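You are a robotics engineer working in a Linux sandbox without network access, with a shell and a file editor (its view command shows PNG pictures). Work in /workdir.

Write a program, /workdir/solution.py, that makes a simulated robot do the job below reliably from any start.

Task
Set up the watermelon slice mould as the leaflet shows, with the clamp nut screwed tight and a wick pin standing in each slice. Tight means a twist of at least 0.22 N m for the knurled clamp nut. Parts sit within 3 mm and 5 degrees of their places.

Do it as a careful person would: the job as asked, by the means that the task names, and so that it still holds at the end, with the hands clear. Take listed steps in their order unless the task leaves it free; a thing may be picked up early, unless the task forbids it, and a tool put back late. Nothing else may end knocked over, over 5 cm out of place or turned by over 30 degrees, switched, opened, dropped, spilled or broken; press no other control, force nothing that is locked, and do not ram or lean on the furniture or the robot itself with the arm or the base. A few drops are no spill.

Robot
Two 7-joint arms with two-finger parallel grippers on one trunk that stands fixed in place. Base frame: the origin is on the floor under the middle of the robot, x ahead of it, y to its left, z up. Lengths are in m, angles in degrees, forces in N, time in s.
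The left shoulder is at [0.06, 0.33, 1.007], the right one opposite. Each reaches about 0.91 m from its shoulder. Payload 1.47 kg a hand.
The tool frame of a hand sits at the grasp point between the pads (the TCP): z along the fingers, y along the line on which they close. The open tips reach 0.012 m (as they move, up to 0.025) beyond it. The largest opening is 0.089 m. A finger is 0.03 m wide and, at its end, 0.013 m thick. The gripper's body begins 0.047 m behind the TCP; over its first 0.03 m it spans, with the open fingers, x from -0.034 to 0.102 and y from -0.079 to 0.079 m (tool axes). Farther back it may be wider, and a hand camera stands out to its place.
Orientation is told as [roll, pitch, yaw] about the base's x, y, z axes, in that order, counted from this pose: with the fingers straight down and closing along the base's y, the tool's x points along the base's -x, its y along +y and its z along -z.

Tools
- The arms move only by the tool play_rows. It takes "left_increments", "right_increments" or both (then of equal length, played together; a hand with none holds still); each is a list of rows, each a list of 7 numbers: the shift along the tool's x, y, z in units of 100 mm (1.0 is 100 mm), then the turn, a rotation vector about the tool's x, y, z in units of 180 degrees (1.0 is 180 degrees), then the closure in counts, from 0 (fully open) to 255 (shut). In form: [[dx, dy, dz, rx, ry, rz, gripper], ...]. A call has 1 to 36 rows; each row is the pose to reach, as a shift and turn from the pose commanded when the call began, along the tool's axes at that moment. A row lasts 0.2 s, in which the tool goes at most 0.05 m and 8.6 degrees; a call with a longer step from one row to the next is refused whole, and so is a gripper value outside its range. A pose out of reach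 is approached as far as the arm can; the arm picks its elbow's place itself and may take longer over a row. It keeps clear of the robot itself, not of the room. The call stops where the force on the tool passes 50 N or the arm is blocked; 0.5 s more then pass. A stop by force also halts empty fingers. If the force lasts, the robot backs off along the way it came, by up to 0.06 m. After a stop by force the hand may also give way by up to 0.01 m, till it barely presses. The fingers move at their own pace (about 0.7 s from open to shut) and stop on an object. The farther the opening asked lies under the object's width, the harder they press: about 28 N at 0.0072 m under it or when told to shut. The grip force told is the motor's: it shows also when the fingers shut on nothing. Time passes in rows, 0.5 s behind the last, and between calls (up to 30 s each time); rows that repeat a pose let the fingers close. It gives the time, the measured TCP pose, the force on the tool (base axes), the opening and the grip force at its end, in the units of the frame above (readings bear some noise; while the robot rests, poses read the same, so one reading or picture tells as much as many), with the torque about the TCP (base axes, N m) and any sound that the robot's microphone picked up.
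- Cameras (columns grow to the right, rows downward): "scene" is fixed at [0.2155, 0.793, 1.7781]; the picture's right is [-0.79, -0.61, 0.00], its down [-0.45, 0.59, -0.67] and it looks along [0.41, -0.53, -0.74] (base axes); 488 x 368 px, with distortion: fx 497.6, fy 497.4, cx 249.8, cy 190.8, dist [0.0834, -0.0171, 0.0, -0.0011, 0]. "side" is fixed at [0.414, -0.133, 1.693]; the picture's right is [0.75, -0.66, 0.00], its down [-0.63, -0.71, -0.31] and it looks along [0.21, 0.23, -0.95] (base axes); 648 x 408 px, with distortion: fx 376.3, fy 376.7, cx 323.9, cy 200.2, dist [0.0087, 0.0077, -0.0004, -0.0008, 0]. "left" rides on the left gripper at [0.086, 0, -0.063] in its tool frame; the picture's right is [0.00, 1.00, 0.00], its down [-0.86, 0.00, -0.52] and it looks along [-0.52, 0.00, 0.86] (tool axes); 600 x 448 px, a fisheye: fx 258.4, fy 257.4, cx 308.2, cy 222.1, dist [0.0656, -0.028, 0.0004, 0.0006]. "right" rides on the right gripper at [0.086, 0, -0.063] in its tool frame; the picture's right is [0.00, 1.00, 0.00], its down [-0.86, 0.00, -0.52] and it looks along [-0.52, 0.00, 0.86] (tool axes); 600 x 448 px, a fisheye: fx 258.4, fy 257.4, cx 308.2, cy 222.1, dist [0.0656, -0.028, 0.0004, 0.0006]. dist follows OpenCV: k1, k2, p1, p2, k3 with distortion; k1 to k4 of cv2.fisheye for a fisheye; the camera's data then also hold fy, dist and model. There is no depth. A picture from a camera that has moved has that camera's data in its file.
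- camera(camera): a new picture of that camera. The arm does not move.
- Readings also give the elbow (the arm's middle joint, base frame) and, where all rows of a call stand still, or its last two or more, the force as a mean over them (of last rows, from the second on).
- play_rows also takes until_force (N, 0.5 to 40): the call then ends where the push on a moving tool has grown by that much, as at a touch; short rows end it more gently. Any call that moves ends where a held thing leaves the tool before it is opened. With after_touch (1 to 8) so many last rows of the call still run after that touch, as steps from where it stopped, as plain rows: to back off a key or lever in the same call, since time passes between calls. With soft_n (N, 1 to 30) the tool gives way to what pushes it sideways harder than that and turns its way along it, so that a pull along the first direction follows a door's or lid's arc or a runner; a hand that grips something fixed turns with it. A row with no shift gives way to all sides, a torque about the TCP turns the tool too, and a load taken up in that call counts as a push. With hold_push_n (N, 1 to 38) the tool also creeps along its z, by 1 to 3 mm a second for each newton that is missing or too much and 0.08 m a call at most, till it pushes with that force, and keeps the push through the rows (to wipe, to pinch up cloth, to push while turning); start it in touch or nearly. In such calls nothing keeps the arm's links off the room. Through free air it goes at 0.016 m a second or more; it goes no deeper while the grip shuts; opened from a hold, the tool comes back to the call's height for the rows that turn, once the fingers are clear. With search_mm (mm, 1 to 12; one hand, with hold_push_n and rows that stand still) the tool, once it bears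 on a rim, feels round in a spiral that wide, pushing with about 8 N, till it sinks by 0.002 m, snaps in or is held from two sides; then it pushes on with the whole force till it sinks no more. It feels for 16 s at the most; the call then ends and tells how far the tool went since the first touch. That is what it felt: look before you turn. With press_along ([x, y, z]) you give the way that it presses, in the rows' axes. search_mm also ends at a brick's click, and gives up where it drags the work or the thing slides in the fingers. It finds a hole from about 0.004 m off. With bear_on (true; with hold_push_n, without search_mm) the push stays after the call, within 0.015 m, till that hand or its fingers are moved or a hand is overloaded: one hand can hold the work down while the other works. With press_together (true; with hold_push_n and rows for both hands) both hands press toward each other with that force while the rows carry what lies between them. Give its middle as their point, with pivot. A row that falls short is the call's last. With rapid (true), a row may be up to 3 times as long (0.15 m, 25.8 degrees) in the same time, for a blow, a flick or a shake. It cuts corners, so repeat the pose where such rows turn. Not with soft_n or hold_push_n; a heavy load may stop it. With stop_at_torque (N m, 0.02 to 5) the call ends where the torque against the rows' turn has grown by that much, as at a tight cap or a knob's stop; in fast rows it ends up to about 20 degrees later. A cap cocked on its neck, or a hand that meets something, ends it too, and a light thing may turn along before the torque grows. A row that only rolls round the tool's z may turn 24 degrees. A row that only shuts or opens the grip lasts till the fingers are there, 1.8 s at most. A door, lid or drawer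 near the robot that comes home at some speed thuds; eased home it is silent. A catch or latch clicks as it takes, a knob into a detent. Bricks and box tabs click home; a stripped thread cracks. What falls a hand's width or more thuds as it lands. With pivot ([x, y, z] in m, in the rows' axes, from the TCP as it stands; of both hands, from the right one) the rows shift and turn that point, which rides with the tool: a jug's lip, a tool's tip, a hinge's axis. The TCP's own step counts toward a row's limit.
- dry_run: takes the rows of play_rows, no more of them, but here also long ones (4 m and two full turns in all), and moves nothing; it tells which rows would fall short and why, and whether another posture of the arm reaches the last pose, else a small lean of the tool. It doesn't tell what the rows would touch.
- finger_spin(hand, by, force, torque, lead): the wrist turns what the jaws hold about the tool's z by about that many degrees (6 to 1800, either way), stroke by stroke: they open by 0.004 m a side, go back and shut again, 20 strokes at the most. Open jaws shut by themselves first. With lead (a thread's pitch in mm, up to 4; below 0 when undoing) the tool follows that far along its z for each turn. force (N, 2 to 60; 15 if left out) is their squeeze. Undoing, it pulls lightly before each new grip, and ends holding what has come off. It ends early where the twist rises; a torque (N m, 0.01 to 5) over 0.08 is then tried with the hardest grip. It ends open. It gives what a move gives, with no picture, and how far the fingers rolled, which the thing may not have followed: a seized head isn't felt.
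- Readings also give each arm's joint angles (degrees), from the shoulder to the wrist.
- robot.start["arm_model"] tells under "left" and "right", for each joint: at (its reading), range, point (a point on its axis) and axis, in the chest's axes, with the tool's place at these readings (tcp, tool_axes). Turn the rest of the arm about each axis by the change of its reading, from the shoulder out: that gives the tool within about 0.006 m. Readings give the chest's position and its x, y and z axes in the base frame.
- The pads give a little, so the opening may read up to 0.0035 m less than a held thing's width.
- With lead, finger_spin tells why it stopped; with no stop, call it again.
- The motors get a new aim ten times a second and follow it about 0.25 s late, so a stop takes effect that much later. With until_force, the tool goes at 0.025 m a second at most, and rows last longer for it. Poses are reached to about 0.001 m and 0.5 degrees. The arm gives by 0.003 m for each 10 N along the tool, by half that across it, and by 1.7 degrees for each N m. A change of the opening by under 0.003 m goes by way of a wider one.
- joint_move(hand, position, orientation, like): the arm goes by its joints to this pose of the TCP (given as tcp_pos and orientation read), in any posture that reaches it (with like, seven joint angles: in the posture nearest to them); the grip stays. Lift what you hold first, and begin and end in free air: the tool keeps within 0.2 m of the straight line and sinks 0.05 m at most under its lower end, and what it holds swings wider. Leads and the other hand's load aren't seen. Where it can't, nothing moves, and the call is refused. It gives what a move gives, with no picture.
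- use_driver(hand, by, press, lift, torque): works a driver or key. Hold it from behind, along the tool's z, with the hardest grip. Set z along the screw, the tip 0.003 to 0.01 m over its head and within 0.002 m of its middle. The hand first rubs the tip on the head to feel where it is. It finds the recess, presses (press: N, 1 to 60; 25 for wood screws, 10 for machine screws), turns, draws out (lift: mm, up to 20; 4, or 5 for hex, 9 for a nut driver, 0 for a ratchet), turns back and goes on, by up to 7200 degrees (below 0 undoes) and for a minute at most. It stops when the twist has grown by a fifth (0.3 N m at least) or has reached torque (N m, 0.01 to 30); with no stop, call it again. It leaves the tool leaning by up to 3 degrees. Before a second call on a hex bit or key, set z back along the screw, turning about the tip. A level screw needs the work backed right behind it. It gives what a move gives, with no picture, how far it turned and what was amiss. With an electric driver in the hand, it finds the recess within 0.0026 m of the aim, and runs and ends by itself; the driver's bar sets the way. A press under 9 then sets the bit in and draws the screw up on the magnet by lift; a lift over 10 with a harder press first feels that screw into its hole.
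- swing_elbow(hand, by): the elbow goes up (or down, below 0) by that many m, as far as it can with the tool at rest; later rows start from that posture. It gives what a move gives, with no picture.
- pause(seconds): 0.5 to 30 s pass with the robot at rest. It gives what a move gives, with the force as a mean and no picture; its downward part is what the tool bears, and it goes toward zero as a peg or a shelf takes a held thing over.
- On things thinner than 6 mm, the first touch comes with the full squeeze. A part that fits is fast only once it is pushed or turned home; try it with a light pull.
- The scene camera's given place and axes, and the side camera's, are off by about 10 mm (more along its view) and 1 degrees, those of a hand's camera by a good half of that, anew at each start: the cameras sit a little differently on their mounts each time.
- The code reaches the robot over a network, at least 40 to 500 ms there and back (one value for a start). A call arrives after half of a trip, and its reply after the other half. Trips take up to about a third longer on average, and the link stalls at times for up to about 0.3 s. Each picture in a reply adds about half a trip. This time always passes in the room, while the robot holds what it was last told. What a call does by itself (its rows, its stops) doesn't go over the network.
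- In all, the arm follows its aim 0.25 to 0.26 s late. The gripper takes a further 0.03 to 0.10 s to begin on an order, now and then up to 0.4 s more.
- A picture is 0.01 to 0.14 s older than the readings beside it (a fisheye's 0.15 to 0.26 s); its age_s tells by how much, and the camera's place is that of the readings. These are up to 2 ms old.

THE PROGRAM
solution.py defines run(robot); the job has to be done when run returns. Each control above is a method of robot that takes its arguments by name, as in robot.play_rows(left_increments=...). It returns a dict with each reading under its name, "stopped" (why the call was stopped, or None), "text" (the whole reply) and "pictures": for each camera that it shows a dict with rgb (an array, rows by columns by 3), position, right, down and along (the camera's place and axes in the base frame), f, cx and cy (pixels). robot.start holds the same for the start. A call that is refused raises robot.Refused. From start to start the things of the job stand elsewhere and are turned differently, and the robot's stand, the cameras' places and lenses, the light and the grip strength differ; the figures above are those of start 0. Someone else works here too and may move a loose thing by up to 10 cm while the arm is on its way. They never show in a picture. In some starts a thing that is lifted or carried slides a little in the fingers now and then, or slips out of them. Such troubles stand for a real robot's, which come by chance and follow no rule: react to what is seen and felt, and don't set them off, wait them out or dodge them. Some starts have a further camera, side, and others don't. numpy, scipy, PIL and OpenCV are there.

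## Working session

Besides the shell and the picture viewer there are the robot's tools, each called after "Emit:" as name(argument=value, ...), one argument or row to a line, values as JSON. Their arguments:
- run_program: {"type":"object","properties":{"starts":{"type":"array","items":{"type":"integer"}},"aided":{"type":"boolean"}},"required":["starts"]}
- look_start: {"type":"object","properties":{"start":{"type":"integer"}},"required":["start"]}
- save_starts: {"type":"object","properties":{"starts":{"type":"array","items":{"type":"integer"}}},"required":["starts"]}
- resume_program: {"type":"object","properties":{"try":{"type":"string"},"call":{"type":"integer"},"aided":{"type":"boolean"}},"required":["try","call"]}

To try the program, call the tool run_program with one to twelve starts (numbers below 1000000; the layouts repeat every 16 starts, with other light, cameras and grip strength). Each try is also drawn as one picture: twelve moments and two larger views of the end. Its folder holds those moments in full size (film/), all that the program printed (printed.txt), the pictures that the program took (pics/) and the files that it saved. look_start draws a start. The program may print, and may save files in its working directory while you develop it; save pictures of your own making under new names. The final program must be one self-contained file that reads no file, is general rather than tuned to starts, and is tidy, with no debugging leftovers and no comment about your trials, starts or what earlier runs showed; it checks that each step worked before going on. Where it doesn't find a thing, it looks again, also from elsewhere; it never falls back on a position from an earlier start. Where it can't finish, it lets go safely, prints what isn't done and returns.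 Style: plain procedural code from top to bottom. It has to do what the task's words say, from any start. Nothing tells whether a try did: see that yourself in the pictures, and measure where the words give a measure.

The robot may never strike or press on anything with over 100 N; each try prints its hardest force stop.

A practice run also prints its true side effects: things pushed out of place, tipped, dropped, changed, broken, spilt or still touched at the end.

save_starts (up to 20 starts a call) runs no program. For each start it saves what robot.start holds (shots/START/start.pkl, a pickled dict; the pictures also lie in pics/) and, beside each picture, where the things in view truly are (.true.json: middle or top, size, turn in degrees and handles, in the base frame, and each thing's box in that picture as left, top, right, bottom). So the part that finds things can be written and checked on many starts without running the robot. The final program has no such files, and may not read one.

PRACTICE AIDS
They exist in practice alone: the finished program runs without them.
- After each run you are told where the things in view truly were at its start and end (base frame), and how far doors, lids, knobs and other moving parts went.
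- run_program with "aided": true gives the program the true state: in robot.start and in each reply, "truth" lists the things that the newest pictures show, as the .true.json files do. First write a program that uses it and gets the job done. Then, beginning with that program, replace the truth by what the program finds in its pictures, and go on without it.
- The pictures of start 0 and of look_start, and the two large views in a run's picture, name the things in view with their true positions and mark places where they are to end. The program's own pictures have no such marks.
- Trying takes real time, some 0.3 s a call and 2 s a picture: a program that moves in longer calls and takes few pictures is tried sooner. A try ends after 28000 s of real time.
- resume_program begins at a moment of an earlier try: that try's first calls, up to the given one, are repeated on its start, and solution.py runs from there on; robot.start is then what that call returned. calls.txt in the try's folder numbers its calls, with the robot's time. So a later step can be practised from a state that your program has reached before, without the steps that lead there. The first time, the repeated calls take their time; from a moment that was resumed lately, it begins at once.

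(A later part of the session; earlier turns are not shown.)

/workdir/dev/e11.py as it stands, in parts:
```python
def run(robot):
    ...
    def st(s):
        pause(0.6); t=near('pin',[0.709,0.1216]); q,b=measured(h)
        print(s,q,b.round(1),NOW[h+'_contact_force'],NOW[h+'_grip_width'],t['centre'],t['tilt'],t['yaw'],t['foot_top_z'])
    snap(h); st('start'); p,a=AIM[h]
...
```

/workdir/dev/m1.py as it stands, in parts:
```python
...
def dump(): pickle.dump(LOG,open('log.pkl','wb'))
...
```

```bash
mkdir -p /workdir/src && cd /workdir/src && cat > 1_motion.py <<'E'
"""Set up the watermelon slice mould: core, six dividers, clamp nut, six wick pins.

The hand cameras are calibrated on the rim of the pan. Each part is found by fitting
its outline, taken with a grasp that keeps the hand clear of everything else, and
felt into its place. A part that is moved, slides or falls is found and taken again.

Lengths are in m, angles in degrees. A pose is a 4 x 4 matrix; that of a part has its
origin in the middle of the part's foot, with z pointing to its top.
"""
import itertools
import math

import cv2
import numpy as np
from scipy import ndimage
from scipy.optimize import least_squares
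from scipy.spatial.transform import Rotation


class Setback(Exception):
    """A step has not worked."""


# ---------------------------------------------------------------- poses

UP = np.array([0.0, 0.0, 1.0])
FINGERS_DOWN = np.diag([-1.0, 1.0, -1.0, 1.0])
inverse = np.linalg.inv
length = np.linalg.norm


def pose_at(place=(0, 0, 0), angles=(0, 0, 0)):
    pose = np.eye(4)
    pose[:3, :3] = Rotation.from_euler("xyz", angles, degrees=True).as_matrix()
    pose[:3, 3] = place
    return pose


def tool_at(place, angles):
    return pose_at(place, angles) @ FINGERS_DOWN


def level(angle):
    """The level unit vector with this heading."""
    return np.array([math.cos(math.radians(angle)), math.sin(math.radians(angle)), 0.0])


def heading(vector):
    return math.degrees(math.atan2(vector[1], vector[0]))


def lean(pose):
    return math.degrees(math.acos(np.clip(pose[2, 2], -1, 1)))


def apply(pose, points):
    return np.asarray(points) @ pose[:3, :3].T + pose[:3, 3]


def shifted(pose, by):
    pose = pose.copy()
    pose[:3, 3] += by
    return pose


def turned(pose, vector, about):
    """The pose turned by a rotation vector (degrees) about a point."""
    turn = np.eye(4)
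    turn[:3, :3] = Rotation.from_rotvec(np.radians(vector)).as_matrix()
    turn[:3, 3] = about - turn[:3, :3] @ about
    return turn @ pose


def grid(*axes):
    return np.stack(np.meshgrid(*axes, indexing="ij"), -1)


def box(x, y, z, step=1.0):
    """Points on the faces of a box; its corners alone if no step is given."""
    points = grid(*[np.linspace(a, b, max(2, round((b - a) / step) + 1)) for a, b in (x, y, z)])
    on_face = np.ones(points.shape[:3], bool)
    on_face[1:-1, 1:-1, 1:-1] = False
    return points[on_face]


def cylinder(radius, low, high):
    return np.array([radius * level(a) + z * UP for z in (low, high) for a in range(0, 360, 15)])


# ---------------------------------------------------------------- the arms

SIDE = {"left": 1, "right": -1}
OTHER = {"left": "right", "right": "left"}
WIDEST = 0.0887
ROBOT = {}      # the link to the robot
NOW = {}        # the newest readings
FRAME = {}      # poses of the pan, the board, the room and both tools
AIM = {}        # the commanded pose of each tool
OPENING = {}    # the commanded opening of each gripper
ADRIFT = set()  # hands whose commanded pose is known only roughly, after a stop


def read(reply):
    NOW.update(reply)
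    for hand in SIDE:
        FRAME[hand] = tool_at(NOW[hand + "_tcp_pos"], NOW[hand + "_orientation"])
    return reply


def call(control, **arguments):
    robot = ROBOT["link"]
    try:
        return read(getattr(robot, control)(**arguments))
    except robot.Refused as refusal:
        raise Setback(f"{control} was refused: {refusal}") from None


def shoulder(hand):
    return np.array([0.06, 0.33 * SIDE[hand], 1.007])


def bearing(hand, place):
    return heading(place - shoulder(hand))


def angles_of(hand, pose):
    """Roll, pitch and yaw of a tool, the yaw counted from the end stop of the wrist."""
    roll, pitch, yaw = Rotation.from_matrix((pose @ FINGERS_DOWN)[:3, :3]).as_euler("xyz", degrees=True)
    start = bearing(hand, pose[:3, 3])
    return np.array([roll, pitch, start + (yaw - start) % 360])


def stretch(hand, pose):
    """How far the wrist is from the shoulder; the arm is straight at 0.649 m."""
    wrist = pose[:3, 3] - 0.2468 * pose[:3, 2] - shoulder(hand)
    return math.hypot(math.hypot(wrist[0], wrist[1]) - 0.076, wrist[2])


def steps_between(hand, start, end, step):
    a, b = angles_of(hand, start), angles_of(hand, end)
    way = end[:3, 3] - start[:3, 3]
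    count = max(1, math.ceil(max(length(way) / step, np.abs(b - a).sum() / 8.4) - 1e-6))
    poses = []
    for share in np.arange(1, count) / count:
        pose = tool_at(start[:3, 3] + share * way, a + share * (b - a))
        too_far = max(0, stretch(hand, pose) - 0.647)
        poses.append(shifted(pose, -too_far * level(bearing(hand, pose[:3, 3]))))
    return poses + [end]


def row_to(hand, pose):
    change = inverse(AIM[hand]) @ pose
    turn = Rotation.from_matrix(change[:3, :3]).as_rotvec() / math.pi
    return [float(v) for v in (*change[:3, 3] * 10, *turn, 255 * (1 - OPENING[hand] / WIDEST))]


def lose_aim():
    for hand in SIDE:
        AIM[hand] = FRAME[hand]
        ADRIFT.add(hand)


def move(hand, *way, opening=None, step=0.04, rest=0, **stops):
    """Go through these poses. Tells whether one of the stops asked for ended the move."""
    if opening is not None:
        OPENING[hand] = opening
    poses = [AIM[hand]]
    for pose in way:
        poses += steps_between(hand, poses[-1], pose, step)
    poses = poses[1 if way else 0:] + poses[-1:] * rest
    while poses:
        rows = [row_to(hand, pose) for pose in poses[:36]]
        rows = list(itertools.takewhile(lambda row: length(row[3:6]) < 0.94, rows))
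        reply = call("play_rows", **{hand + "_increments": rows}, **stops)
        end, poses = poses[len(rows) - 1], poses[len(rows):]
        if reply["stopped"] and "on the row" in reply["stopped"]:
            line = end[:3, 3] - AIM[hand][:3, 3]
            share = (FRAME[hand] - AIM[hand])[:3, 3] @ line / max(line @ line, 1e-12)
            AIM[hand] = shifted(AIM[hand], share * line)
            return True
        if reply["stopped"] or length((FRAME[hand] - end)[:3, 3]) > 0.02:
            lose_aim()
            if stops and "asked" in (reply["stopped"] or ""):
                return True
            raise Setback(reply["stopped"] or f"the {hand} hand fell short")
        AIM[hand] = end
    return False


def swing(hand, pose):
    """Go by the joints, into the posture with the elbow up. This also makes the aim exact."""
    roll, pitch, yaw = (float(a) for a in angles_of(hand, pose))
    toward = bearing(hand, pose[:3, 3])
    posture = [-SIDE[hand] * toward, 35, 0, 85, 0, 55, SIDE[hand] * (yaw - toward - 180)]
    reply = call("joint_move", hand=hand, position=pose[:3, 3].tolist(),
                 orientation=[roll, pitch, (yaw + 180) % 360 - 180], like=posture)
    if reply["stopped"]:
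        lose_aim()
        raise Setback(reply["stopped"])
    AIM[hand] = pose
    ADRIFT.discard(hand)


def raised(pose, height):
    """The pose lifted, if need be, to this height over the board."""
    return shifted(pose, max(0, FRAME["pan"][2, 3] + height - pose[2, 3]) * UP)


def go(hand, pose, opening=None, rest=2):
    """Up, across and down, clear of everything on the board."""
    way = [raised(AIM[hand], 0.14), raised(pose, 0.14), pose]
    if hand in ADRIFT or opening is not None and way[0][2, 3] > AIM[hand][2, 3]:
        move(hand, way.pop(0))
    if hand in ADRIFT:
        swing(hand, AIM[hand])
    move(hand, *way, opening=opening, rest=rest)


def park(hand):
    pose = tool_at([0.47, FRAME["pan"][1, 3] + 0.36 * SIDE[hand], FRAME["pan"][2, 3] + 0.24], [0, 0, 180])
    if length((AIM[hand] - pose)[:3, 3]) > 0.02:
        go(hand, pose, rest=0)


def travel(hand, pose, opening=None):
    park(OTHER[hand])
    go(hand, pose, opening)


E
cat > 2_camera.py <<'E'
# ---------------------------------------------------------------- the hand cameras

CAMERA_AT = np.array([0.086, 0, -0.063])
CAMERA_AXES = np.array([[0, -0.8556, -0.5176], [1, 0, 0], [0, -0.5176, 0.8556]])
MOUNT = {hand: np.zeros(6) for hand in SIDE}    # shift (m) and turn (rad) of each camera on its hand
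BALANCE = {hand: np.ones(3) for hand in SIDE}   # gains that take the colour cast out


def look(hand):
    """A picture, with all that is needed to use it later."""
    picture = ROBOT["link"].camera(camera=hand)["pictures"][hand]
    shot = dict(picture, hand=hand, tool=FRAME[hand], rgb=picture["rgb"].astype(np.float32))
    shot["clear"] = clear_view(shot, NOW[hand + "_grip_width"])
    return shot


def camera_of(shot):
    """Place and axes of the camera."""
    mount = MOUNT[shot["hand"]]
    axes = shot["tool"][:3, :3] @ CAMERA_AXES @ cv2.Rodrigues(mount[3:])[0]
    return apply(shot["tool"], CAMERA_AT + mount[:3]), axes


def lens(shot, angle):
    return np.polyval([*shot["dist"][3::-1], 1], angle * angle)


def project(shot, points):
    eye, axes = camera_of(shot)
    x, y, z = np.moveaxis((points - eye) @ axes, -1, 0)
    off_axis = np.hypot(x, y) + 1e-12
    angle = np.minimum(np.arctan2(off_axis, z), 1.45)
    scale = angle * lens(shot, angle) / off_axis
    return np.stack([shot["cx"] + shot["f"] * scale * x, shot["cy"] + shot["fy"] * scale * y], -1)


def rays(shot, pixels):
    """Lines of sight, in the camera's axes."""
    x, y = (pixels[..., 0] - shot["cx"]) / shot["f"], (pixels[..., 1] - shot["cy"]) / shot["fy"]
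    angle = radius = np.hypot(x, y) + 1e-12
    for _ in range(6):
        angle = radius / lens(shot, angle)
    return np.stack([x / radius * np.sin(angle), y / radius * np.sin(angle), np.cos(angle)], -1)


def meet_level(shot, sight, z):
    eye, axes = camera_of(shot)
    way = sight @ axes.T
    return eye + way * (z - eye[2]) / way[:, 2:]


def sample(image, pixels):
    layers = image.reshape(*image.shape[:2], -1)
    where = [pixels[..., 1].ravel(), pixels[..., 0].ravel()]
    values = [ndimage.map_coordinates(layers[..., i], where, order=1) for i in range(layers.shape[2])]
    return np.stack(values, -1).reshape(pixels.shape[:-1] + image.shape[2:])


def paint(image, pixels, value):
    cv2.fillConvexPoly(image, cv2.convexHull(np.round(pixels * 8).astype(np.int32)), value, shift=3)


def tip_reach(opening):
    """How far the finger tips stand out beyond the TCP."""
    return np.interp(opening, [0.033, 0.046, 0.067, 0.089], [0.025, 0.0233, 0.0193, 0.012])


def clear_view(shot, opening):
    """1 where the picture shows the room, 0 on the gripper and outside the lens."""
    v, u = np.indices(shot["rgb"].shape[:2])
    clear = (np.hypot(u - shot["cx"], v - shot["cy"]) < 1.12 * shot["f"]).astype(np.float32)
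    clear[:2] = clear[-2:] = 0
    pad, tip = opening / 2, tip_reach(opening)
    finger = [box((-0.016, 0.016), (pad - 0.0005, pad + 0.009), (tip - 0.039, tip + 0.001), 0.01),
              box((-0.01, 0.01), (pad, pad + 0.015), (tip - 0.039, tip + 0.001), 0.01),
              box((-0.021, 0.021), (pad - 0.002, pad + 0.024), (tip - 0.05, tip - 0.027), 0.01),
              box((-0.022, 0.022), (pad - 0.004, pad + 0.045), (-0.06, tip - 0.042), 0.01)]
    body = box((-0.03, 0.034), (-0.075, 0.075), (-0.06, -0.046), 0.01)
    for piece in [body] + finger + [points * [1, -1, 1] for points in finger]:
        paint(clear, project(shot, apply(shot["tool"], piece)), 0)
    return clear


def view_pose(hand, target, tilt, spin, distance, aside=0.0):
    """A tool pose whose camera has the target in front of it, leaning out as the reach demands."""
    toward = bearing(hand, target)
    sight = CAMERA_AXES @ [aside, -0.2, 1]
    pose = tool_at((0, 0, 0), [0, tilt, toward + 180 + spin])
    pose = shifted(pose, target - apply(pose, CAMERA_AT + distance * sight / length(sight)))
    while stretch(hand, pose) > 0.63 and pose[2, 2] < -0.5:
        pose = turned(pose, -4 * level(toward + 90), target)
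    return raised(pose, 0.1)


def view(hand, target, *how):
    travel(hand, view_pose(hand, target, *how))
    return look(hand)


# ---------------------------------------------------------------- the pan

RIM_RADIUS, RIM_HEIGHT, PAN_FLOOR = 0.0772, 0.047, 0.015
GLARE = {"rim": 0.0}    # how much larger the bright rim looks than it is
MAT_COLOUR = np.array([0.82, 1.0, 0.92])
CALIBRATION_VIEWS = [(12, -85, 0.17), (12, 0, 0.26, 0.45), (50, 0, 0.2), (8, 0, 0.19, -0.45), (12, 85, 0.18)]


def level_grid(middle, half, step):
    across = np.arange(-round(half / step), round(half / step) + 1) * step
    return middle + grid(across, across, [0.0])[:, :, 0]


def rings(middle, angles, radii):
    return middle + np.array([level(a) for a in angles])[:, None] * np.asarray(radii)[:, None]


def rim_scores(shot, places, step):
    """How well a pale ring of the rim's size, round each place of a level grid, fits the picture."""
    pixels = project(shot, places)
    pale = cv2.GaussianBlur(np.log(sample(shot["rgb"].min(2), pixels) + 20), (0, 0), 1.2)
    slopes = np.gradient(pale)
    weight = sample(shot["clear"], pixels) / (np.hypot(*slopes) + 0.02)
    around = level_grid(np.zeros(3), RIM_RADIUS + 3 * step, step)
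    radius = length(around, axis=2) + 1e-9
    ring = np.exp(-0.5 * ((radius - RIM_RADIUS) / step) ** 2)
    return -sum(cv2.filter2D(slopes[i] * weight, -1, ring * around[..., i] / radius / ring.sum(),
                             borderType=cv2.BORDER_CONSTANT) for i in (0, 1))


def search_rim(shots, middle, half, heights, step):
    """Score and middle of the best rim near a place. Several pictures may disagree a little."""
    best = (-1.0, middle)
    for height in heights:
        places = level_grid(middle + height * UP, half + RIM_RADIUS, step)
        scores = [rim_scores(shot, places, step) for shot in shots]
        score = np.mean([ndimage.maximum_filter(s, 3 * len(shots) - 2) for s in scores], 0)
        if score.max() > best[0]:
            best = score.max(), places.reshape(-1, 3)[score.argmax()]
    return best


def slot_heading(shot, middle, near):
    """The heading of the pan, within 30 degrees of near, from the six slots in its wall."""
    angles = near + np.arange(0, 360, 0.5)
    pixels = project(shot, rings(middle, angles, np.linspace(0.071, 0.073, 4)))
    pale = np.log(sample(shot["rgb"].min(2), pixels).mean(1) + 20)
    seen = ndimage.gaussian_filter1d(sample(shot["clear"], pixels).min(1), 8, mode="wrap") > 0.97
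    dip = ndimage.gaussian_filter1d(pale, 10, mode="wrap") - ndimage.gaussian_filter1d(pale, 2, mode="wrap")
    return angles[np.clip(dip * seen, 0, 0.15).reshape(6, -1).sum(0).argmax()] - 30


def rim_edge(shot, middle, reach):
    """Lines of sight to the outer edge of the rim."""
    pixels = project(shot, rings(middle, range(0, 360, 3), RIM_RADIUS + np.arange(-reach, reach, 0.0001)))
    colours = sample(shot["rgb"], pixels)
    fall = -ndimage.gaussian_filter1d(colours.min(2), 5, axis=1, order=1, mode="nearest")
    line, at = np.arange(len(fall)), fall.argmax(1)
    inner = colours[line, np.maximum(at - 12, 0)]
    good = (at > 4) & (at < fall.shape[1] - 5) & (fall[line, at] > 0.9) & (inner.min(1) > 0.72 * inner.max(1))
    good &= sample(shot["clear"], pixels).min(1) > 0.99
    return rays(shot, pixels[line, at][good])


def rim_slots(shot, middle, yaw, reach):
    """Lines of sight to the middles of the wall slots, and their angles in the pan."""
    across = np.arange(-reach - 0.006, reach + 0.006, 0.0001)[:, None, None]
    found, angles = [], []
    for angle in range(30, 360, 60):
        strip = rings(middle, [yaw + angle], np.linspace(0.0712, 0.0724, 4)) + across * level(yaw + angle + 90)
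        pixels = project(shot, strip)
        pale = sample(shot["rgb"].min(2), pixels).mean(1)
        slope = ndimage.gaussian_filter1d(pale, 4, order=1, mode="nearest")
        pair = np.minimum(-slope[:-46], slope[46:])
        at = pair.argmax() + 23
        if pair.max() < 0.5 or sample(shot["clear"], pixels).min() < 0.99 or not 45 < at < len(pale) - 45:
            continue
        dark = pale[at - 15:at + 15].min()
        sides = [np.flatnonzero(run <= dark + 0.6 * (np.median(run[-12:]) - dark))
                 for run in (pale[at:at + 45], pale[at:at - 45:-1])]
        if all(len(side) for side in sides) and 25 < sides[0][-1] + sides[1][-1] < 68:
            found.append(pixels[at + (sides[0][-1] - sides[1][-1]) // 2].mean(0))
            angles.append(angle)
    return rays(shot, np.reshape(found, (-1, 2))), np.array(angles)


def rim_marks(shot, middle, yaw, reach):
    return (rim_edge(shot, middle, reach), *rim_slots(shot, middle, yaw, reach))


def rim_misfit(shot, marks, middle, yaw):
    edge, slots = (meet_level(shot, sight, middle[2]) - middle for sight in marks[:2])
    angles = np.radians(yaw + marks[2])
    return np.r_[(length(edge, axis=1) - RIM_RADIUS - GLARE["rim"]) / 0.0006,
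                 (slots[:, 1] * np.cos(angles) - slots[:, 0] * np.sin(angles)) / 0.0004]


def calibrate(shots, rough):
    """Work out where the pan is and how the cameras sit, from pictures of its rim."""
    def misfit(x):
        MOUNT.update(left=x[:6], right=x[6:12])
        GLARE["rim"] = x[16]
        parts = [rim_misfit(shot, found, x[12:15], math.degrees(x[15])) for shot, found in zip(shots, marks)]
        return np.concatenate(parts + [x[:12] / 0.011, [x[16] / 0.0002]])

    middles = [search_rim([shot], rough, 0.03, np.arange(-0.03, 0.031, 0.005), 0.0015)[1] for shot in shots]
    yaw = np.median([slot_heading(shot, middle, 0) for shot, middle in zip(shots, middles)])
    marks = [rim_marks(shot, middle, yaw, 0.004) for shot, middle in zip(shots, middles)]
    x = np.r_[np.zeros(12), np.median(middles, 0), math.radians(yaw), 0]
    for _ in range(3):
        x = least_squares(misfit, x, loss="soft_l1", x_scale=1e-3).x
        errors = misfit(x)
        marks = [rim_marks(shot, x[12:15], math.degrees(x[15]), 0.002) for shot in shots]
    FRAME["pan"] = pose_at(x[12:15] - RIM_HEIGHT * UP, [0, 0, math.degrees(x[15])])
    for hand in SIDE:
        mat = rings(FRAME["pan"][:3, 3], [*range(-40, 40, 3), *range(140, 220, 3)], [0.09, 0.1])
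        colours = np.vstack([sample(shot["rgb"], project(shot, mat))[sample(shot["clear"], project(shot, mat)) > 0.99]
                             for shot in shots if shot["hand"] == hand])
        BALANCE[hand] = MAT_COLOUR / np.median(colours / (colours[:, 1:2] + 1e-6), 0)
    return (np.abs(errors) < 0.7).sum() > 70 * len(shots)


def track_pan(shot):
    """Follow the pan, which lies loose on the board. Tells whether it was seen."""
    middle, yaw = apply(FRAME["pan"], RIM_HEIGHT * UP), heading(FRAME["pan"][:, 0])
    for search in (0, 0.12):
        if search:
            score, middle = search_rim([shot], middle, search, [0], 0.0015)
            yaw = slot_heading(shot, middle, yaw)
            if score < 0.4:
                break
        x = np.zeros(3)
        for reach in (0.004, 0.002):
            marks = rim_marks(shot, middle + [x[0], x[1], 0], yaw + x[2], reach)
            fit = least_squares(lambda x: np.r_[rim_misfit(shot, marks, middle + [x[0], x[1], 0], yaw + x[2]),
                                                x / [0.002, 0.002, 0.6]],
                                x, loss="cauchy", f_scale=0.7, x_scale=[1e-3, 1e-3, 1])
            x = fit.x
        if (np.abs(fit.fun) < 0.8).sum() > 30:
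            FRAME["pan"] = pose_at(middle + [x[0], x[1], -RIM_HEIGHT], [0, 0, yaw + x[2]])
            return True
    return False


E
cd /workdir; cat > dev/o2.py <<'E'
import glob,pickle,time,sys
for f in sorted(glob.glob('src/[0-9]_*.py')): exec(open(f).read())
np.set_printoptions(precision=4,suppress=True,linewidth=200)
def shots(path):
    L=pickle.load(open(path,'rb')); last={}; out=[]
    for n,(tag,r) in enumerate(L):
        last.update(r)
        if tag.startswith('snap'):
            for c,p in r['pictures'].items():
                if c in SIDE:
                    s=dict(p,hand=c,tool=tool_at(last[c+'_tcp_pos'],last[c+'_orientation']),rgb=p['rgb'].astype(np.float32),tag=tag,truth=last.get('truth'),n=n,w=last[c+'_grip_width'],
                           tools={h:tool_at(last[h+'_tcp_pos'],last[h+'_orientation']) for h in SIDE},time=last['time'])
                    out.append(s)
    return out
def ready(V):
    for s in V: s['clear']=clear_view(s,s['w'])
    return V
def save(name,L,cols):
    H=max(i.shape[0] for i in L);W=max(i.shape[1] for i in L)
    L=[cv2.copyMakeBorder(np.clip(i if i.ndim==3 else np.dstack([i]*3),0,255).astype(np.uint8),0,H-i.shape[0]+2,0,W-i.shape[1]+2,0) for i in L]
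    while len(L)%cols: L.append(L[0]*0)
    cv2.imwrite(name,np.vstack([np.hstack(L[i:i+cols]) for i in range(0,len(L),cols)])[...,::-1])
def crop(s,c,half,z=3,img=None):
    u,v=project(s,np.array(c)).round().astype(int); im=s['rgb'] if img is None else img
    M=np.float32([[z,0,-(u-half)*z],[0,z,-(v-half)*z]])
    return np.clip(cv2.warpAffine(im,M,(2*half*z,2*half*z),flags=cv2.INTER_CUBIC),0,255).astype(np.uint8),lambda uv:(uv-[u-half,v-half])*z
def dots(im,uv,col,r=1):
    for u,v in np.reshape(uv,(-1,2)): cv2.circle(im,(int(round(u*16)),int(round(v*16))),int(r*16),col,-1,cv2.LINE_AA,4)
def truths(s,name): return [t for t in s['truth'] if name in t['name']]
def reset():
    for h in SIDE: MOUNT[h]=np.zeros(6); BALANCE[h]=np.ones(3)
    GLARE['rim']=0.
E
cat > /tmp/a.py <<'E'
exec(open('dev/o2.py').read())
C={}
for k in range(200,212):
    reset(); V=ready(shots(f'runs/015_start{k}/log.pkl')[:11]); t0=time.time()
    c=np.array(truths(V[0],'pan')[0]['centre'])+[0.005,-0.005,0.028]
    ok=calibrate(V[1:11],c); print(k,ok,FRAME['pan'][:3,3],round(heading(FRAME['pan'][:,0]),2),GLARE,BALANCE,round(time.time()-t0,1))
    C[k]=(dict(MOUNT),dict(BALANCE),dict(GLARE),FRAME['pan'])
pickle.dump(C,open('v/cal.pkl','wb'))
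E
python3 /tmp/a.py
```

```text
200 True [0.635  0.0801 0.7392] -0.13 {'rim': np.float64(0.00036779641200583276)} {'left': array([0.8111, 1.    , 0.9376]), 'right': array([0.8737, 1.    , 0.9612])} 10.0
201 True [0.6351 0.0801 0.7388] -0.02 {'rim': np.float64(0.00035223082169664533)} {'left': array([0.8464, 1.    , 0.92  ]), 'right': array([0.8764, 1.    , 0.9024])} 9.8
202 True [ 0.635  -0.07    0.7388] -0.07 {'rim': np.float64(0.000259147785134035)} {'left': array([0.82  , 1.    , 1.0162]), 'right': array([0.8427, 1.    , 1.0043])} 9.7
203 True [0.735  0.08   0.7388] -0.02 {'rim': np.float64(0.0005329785707592607)} {'left': array([0.815 , 1.    , 1.0096]), 'right': array([0.8206, 1.    , 1.0497])} 10.6
204 True [0.635  0.0801 0.7386] -0.02 {'rim': np.float64(0.0003514287529763121)} {'left': array([0.8159, 1.    , 1.0296]), 'right': array([0.8384, 1.    , 0.985 ])} 10.2
205 True [0.6351 0.1301 0.739 ] 0.01 {'rim': np.float64(0.00038210403993879644)} {'left': array([0.8475, 1.    , 0.8967]), 'right': array([0.8584, 1.    , 0.8902])} 10.3
206 True [0.6349 0.1301 0.739 ] -0.04 {'rim': np.float64(0.00036123930340561147)} {'left': array([0.8048, 1.    , 0.9964]), 'right': array([0.8309, 1.    , 0.9802])} 11.5
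207 True [0.6849 0.1301 0.7388] -0.1 {'rim': np.float64(0.0003407525487140307)} {'left': array([0.8289, 1.    , 0.9275]), 'right': array([0.8279, 1.    , 0.9452])} 11.1
208 True [0.6849 0.08   0.7389] -0.08 {'rim': np.float64(0.00032818012018438015)} {'left': array([0.8378, 1.    , 0.9061]), 'right': array([0.9269, 1.    , 0.9354])} 10.5
209 True [0.6349 0.0301 0.7388] -0.12 {'rim': np.float64(0.00033625600222538177)} {'left': array([0.8213, 1.    , 0.9629]), 'right': array([0.8313, 1.    , 0.9224])} 10.1
210 True [ 0.685  -0.02    0.7388] -0.11 {'rim': np.float64(0.0002962050866193904)} {'left': array([0.8069, 1.    , 0.9552]), 'right': array([0.8569, 1.    , 0.929 ])} 10.0
211 True [0.635  0.0801 0.7391] -0.15 {'rim': np.float64(0.00025823064324224514)} {'left': array([0.7995, 1.    , 0.9454]), 'right': array([0.7919, 1.    , 0.9694])} 9.9
```

```bash
cd /workdir; python3 - <<'E'
import re
s=open('src/2_camera.py').read()
a=s.index('def sample('); b=s.index('def paint(')
s=s[:a]+'''def sample(image, pixels):
    where = np.resize(pixels, (pixels.size // 512 + 1, 256, 2)).astype(np.float32)
    values = cv2.remap(image, where, None, cv2.INTER_LINEAR).reshape(-1, *image.shape[2:])
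    return values[:pixels.size // 2].reshape(pixels.shape[:-1] + image.shape[2:])


'''+s[b:]
s=s.replace('''        mat = rings(FRAME["pan"][:3, 3], [*range(-40, 40, 3), *range(140, 220, 3)], [0.09, 0.1])
''','''        mat = apply(FRAME["pan"], box((0.11, 0.19), (-0.25, 0.25), (0, 0), 0.01))
''')
open('src/2_camera.py','w').write(s)
E
python3 /tmp/a.py | cut -c1-200 | sed "s/{'rim[^}]*}//"
cat > /tmp/b.py <<'E'
exec(open('dev/o2.py').read())
C=pickle.load(open('v/cal.pkl','rb'))
SH={'core':cylinder(.016,0.001,.031),'divider':box((-.028,.028),(-.0005,.0005),(.02,.031)),'nut':cylinder(.014,.021,.037),'pin':cylinder(.005,.046,.059)}
D={k:[] for k in list(SH)+['mat','desk','block','pan']}
for k in range(200,212):
    MOUNT.update(C[k][0]); BALANCE.update(C[k][1]); V=ready(shots(f'runs/015_start{k}/log.pkl')[:12]); P=C[k][3]
    for s in V:
        L=np.log(cv2.GaussianBlur(s['rgb'],(0,0),0.7)*BALANCE[s['hand']]+8)
        def add(name,pts):
            m=np.zeros(s['clear'].shape,np.float32); paint(m,project(s,pts),1); m=cv2.erode(m,np.ones((3,3)))*s['clear']
            x=L[m>0]; D[name].append(x[::max(1,len(x)//200)])
        for name in SH:
            for t in truths(s,name):
                if t['tilt']<10: add(name,apply(pose_at([*t['centre'][:2],t['foot_top_z'][0]],[0,0,t['yaw']]),SH[name]))
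        add('mat',apply(P,box((.1,.19),(-.1,.1),(0,0),.02))); add('desk',apply(P,box((-.13,-.11),(.2,.25),(-.009,-.009),.02)))
        add('block',apply(P,box((-.04,.0),(-.27,-.15),(.014,.014),.02))); add('pan',apply(P,cylinder(.06,.015,.047)))
L=[]
for name,x in D.items():
    x=np.vstack(x); rg=x[:,0]-x[:,1]; gb=x[:,1]-x[:,2]; q=[2,10,50,90,98]
    print(name,'r-g',np.percentile(rg,q).round(2),'g-b',np.percentile(gb,q).round(2),'g',np.exp(np.percentile(x[:,1],q)).round()-8)
    H=np.histogram2d(-gb,rg,bins=200,range=[[-1.5,.5],[-1.2,1.6]])[0]; im=np.dstack([np.log1p(H)/np.log1p(H.max())*255]*3).astype(np.uint8)
    im=cv2.resize(im,(420,300),interpolation=cv2.INTER_NEAREST); im[225,:,0]=160; im[:,180,0]=160; im[150,::6,1]=160; im[::6,255,1]=160; im[::6,105,1]=160
    cv2.putText(im,name,(5,15),0,.5,(255,255,0)); L.append(im)
save('v/a.png',L,4)
E
python3 /tmp/b.py
```

```text
200 True [0.635  0.0801 0.7392] -0.13  {'left': array([0.9904, 1.    , 1.0061]), 'right': array([1.0279, 1.    , 1.0174])} 9.3
201 True [0.6351 0.0801 0.7388] -0.02  {'left': array([1.0462, 1.    , 0.9547]), 'right': array([1.084 , 1.    , 0.9377])} 9.4
202 True [ 0.635  -0.07    0.7388] -0.07  {'left': array([0.9792, 1.    , 1.0909]), 'right': array([1.0001, 1.    , 1.0697])} 9.5
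203 True [0.735  0.08   0.7388] -0.02  {'left': array([0.9858, 1.    , 1.0879]), 'right': array([0.9688, 1.    , 1.1003])} 9.4
204 True [0.635  0.0801 0.7386] -0.03  {'left': array([0.9631, 1.    , 1.1098]), 'right': array([1.0304, 1.    , 1.0664])} 9.6
205 True [0.6351 0.1301 0.739 ] -0.0  {'left': array([1.0768, 1.    , 0.9723]), 'right': array([1.0866, 1.    , 0.9619])} 10.1
206 True [0.6349 0.1301 0.739 ] -0.04  {'left': array([1.0007, 1.    , 1.0696]), 'right': array([1.024 , 1.    , 1.0532])} 9.4
207 True [0.6849 0.1301 0.7388] -0.1  {'left': array([1.018 , 1.    , 0.9918]), 'right': array([1.0142, 1.    , 1.013 ])} 9.9
208 True [0.6849 0.08   0.7389] -0.08  {'left': array([1.0478, 1.    , 0.9429]), 'right': array([1.0329, 1.    , 0.9638])} 9.2
209 True [0.6349 0.0301 0.7388] -0.12  {'left': array([1.0112, 1.    , 1.0387]), 'right': array([1.0304, 1.    , 0.9933])} 9.3
210 True [ 0.685  -0.0199  0.7388] -0.11  {'left': array([0.9767, 1.    , 1.0169]), 'right': array([1.0349, 1.    , 0.9789])} 9.9
211 True [0.635  0.0801 0.7391] -0.15  {'left': array([0.9986, 1.    , 1.0216]), 'right': array([0.9868, 1.    , 1.0456])} 9.3
core r-g [0.14 0.52 0.88 1.16 1.66] g-b [-0.18 -0.14 -0.04  0.07  0.2 ] g [  3.  13.  33.  76. 115.]
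divider r-g [-0.83 -0.7  -0.58 -0.36 -0.17] g-b [0.42 0.57 0.78 0.86 0.89] g [ 41.  49.  62.  83. 120.]
nut r-g [-0.07 -0.03  0.02  0.06  0.11] g-b [-0.06 -0.03 -0.    0.04  0.09] g [27. 31. 49. 68. 85.]
pin r-g [0.06 0.12 0.17 0.22 0.24] g-b [0.72 0.86 1.07 1.27 1.36] g [ 98. 113. 149. 217. 242.]
mat r-g [-0.21 -0.2  -0.18 -0.12  0.04] g-b [-0.01  0.06  0.08  0.09  0.09] g [ 82. 112. 139. 169. 218.]
desk r-g [0.1  0.15 0.17 0.2  0.21] g-b [0.14 0.17 0.21 0.24 0.25] g [ 99. 106. 129. 158. 172.]
block r-g [0.2  0.26 0.28 0.3  0.31] g-b [0.29 0.32 0.35 0.38 0.74] g [ 95. 109. 133. 158. 177.]
pan r-g [-0.04 -0.    0.03  0.05  0.06] g-b [-0.08 -0.04 -0.01  0.02  0.06] g [ 64.  88. 198. 255. 255.]
```

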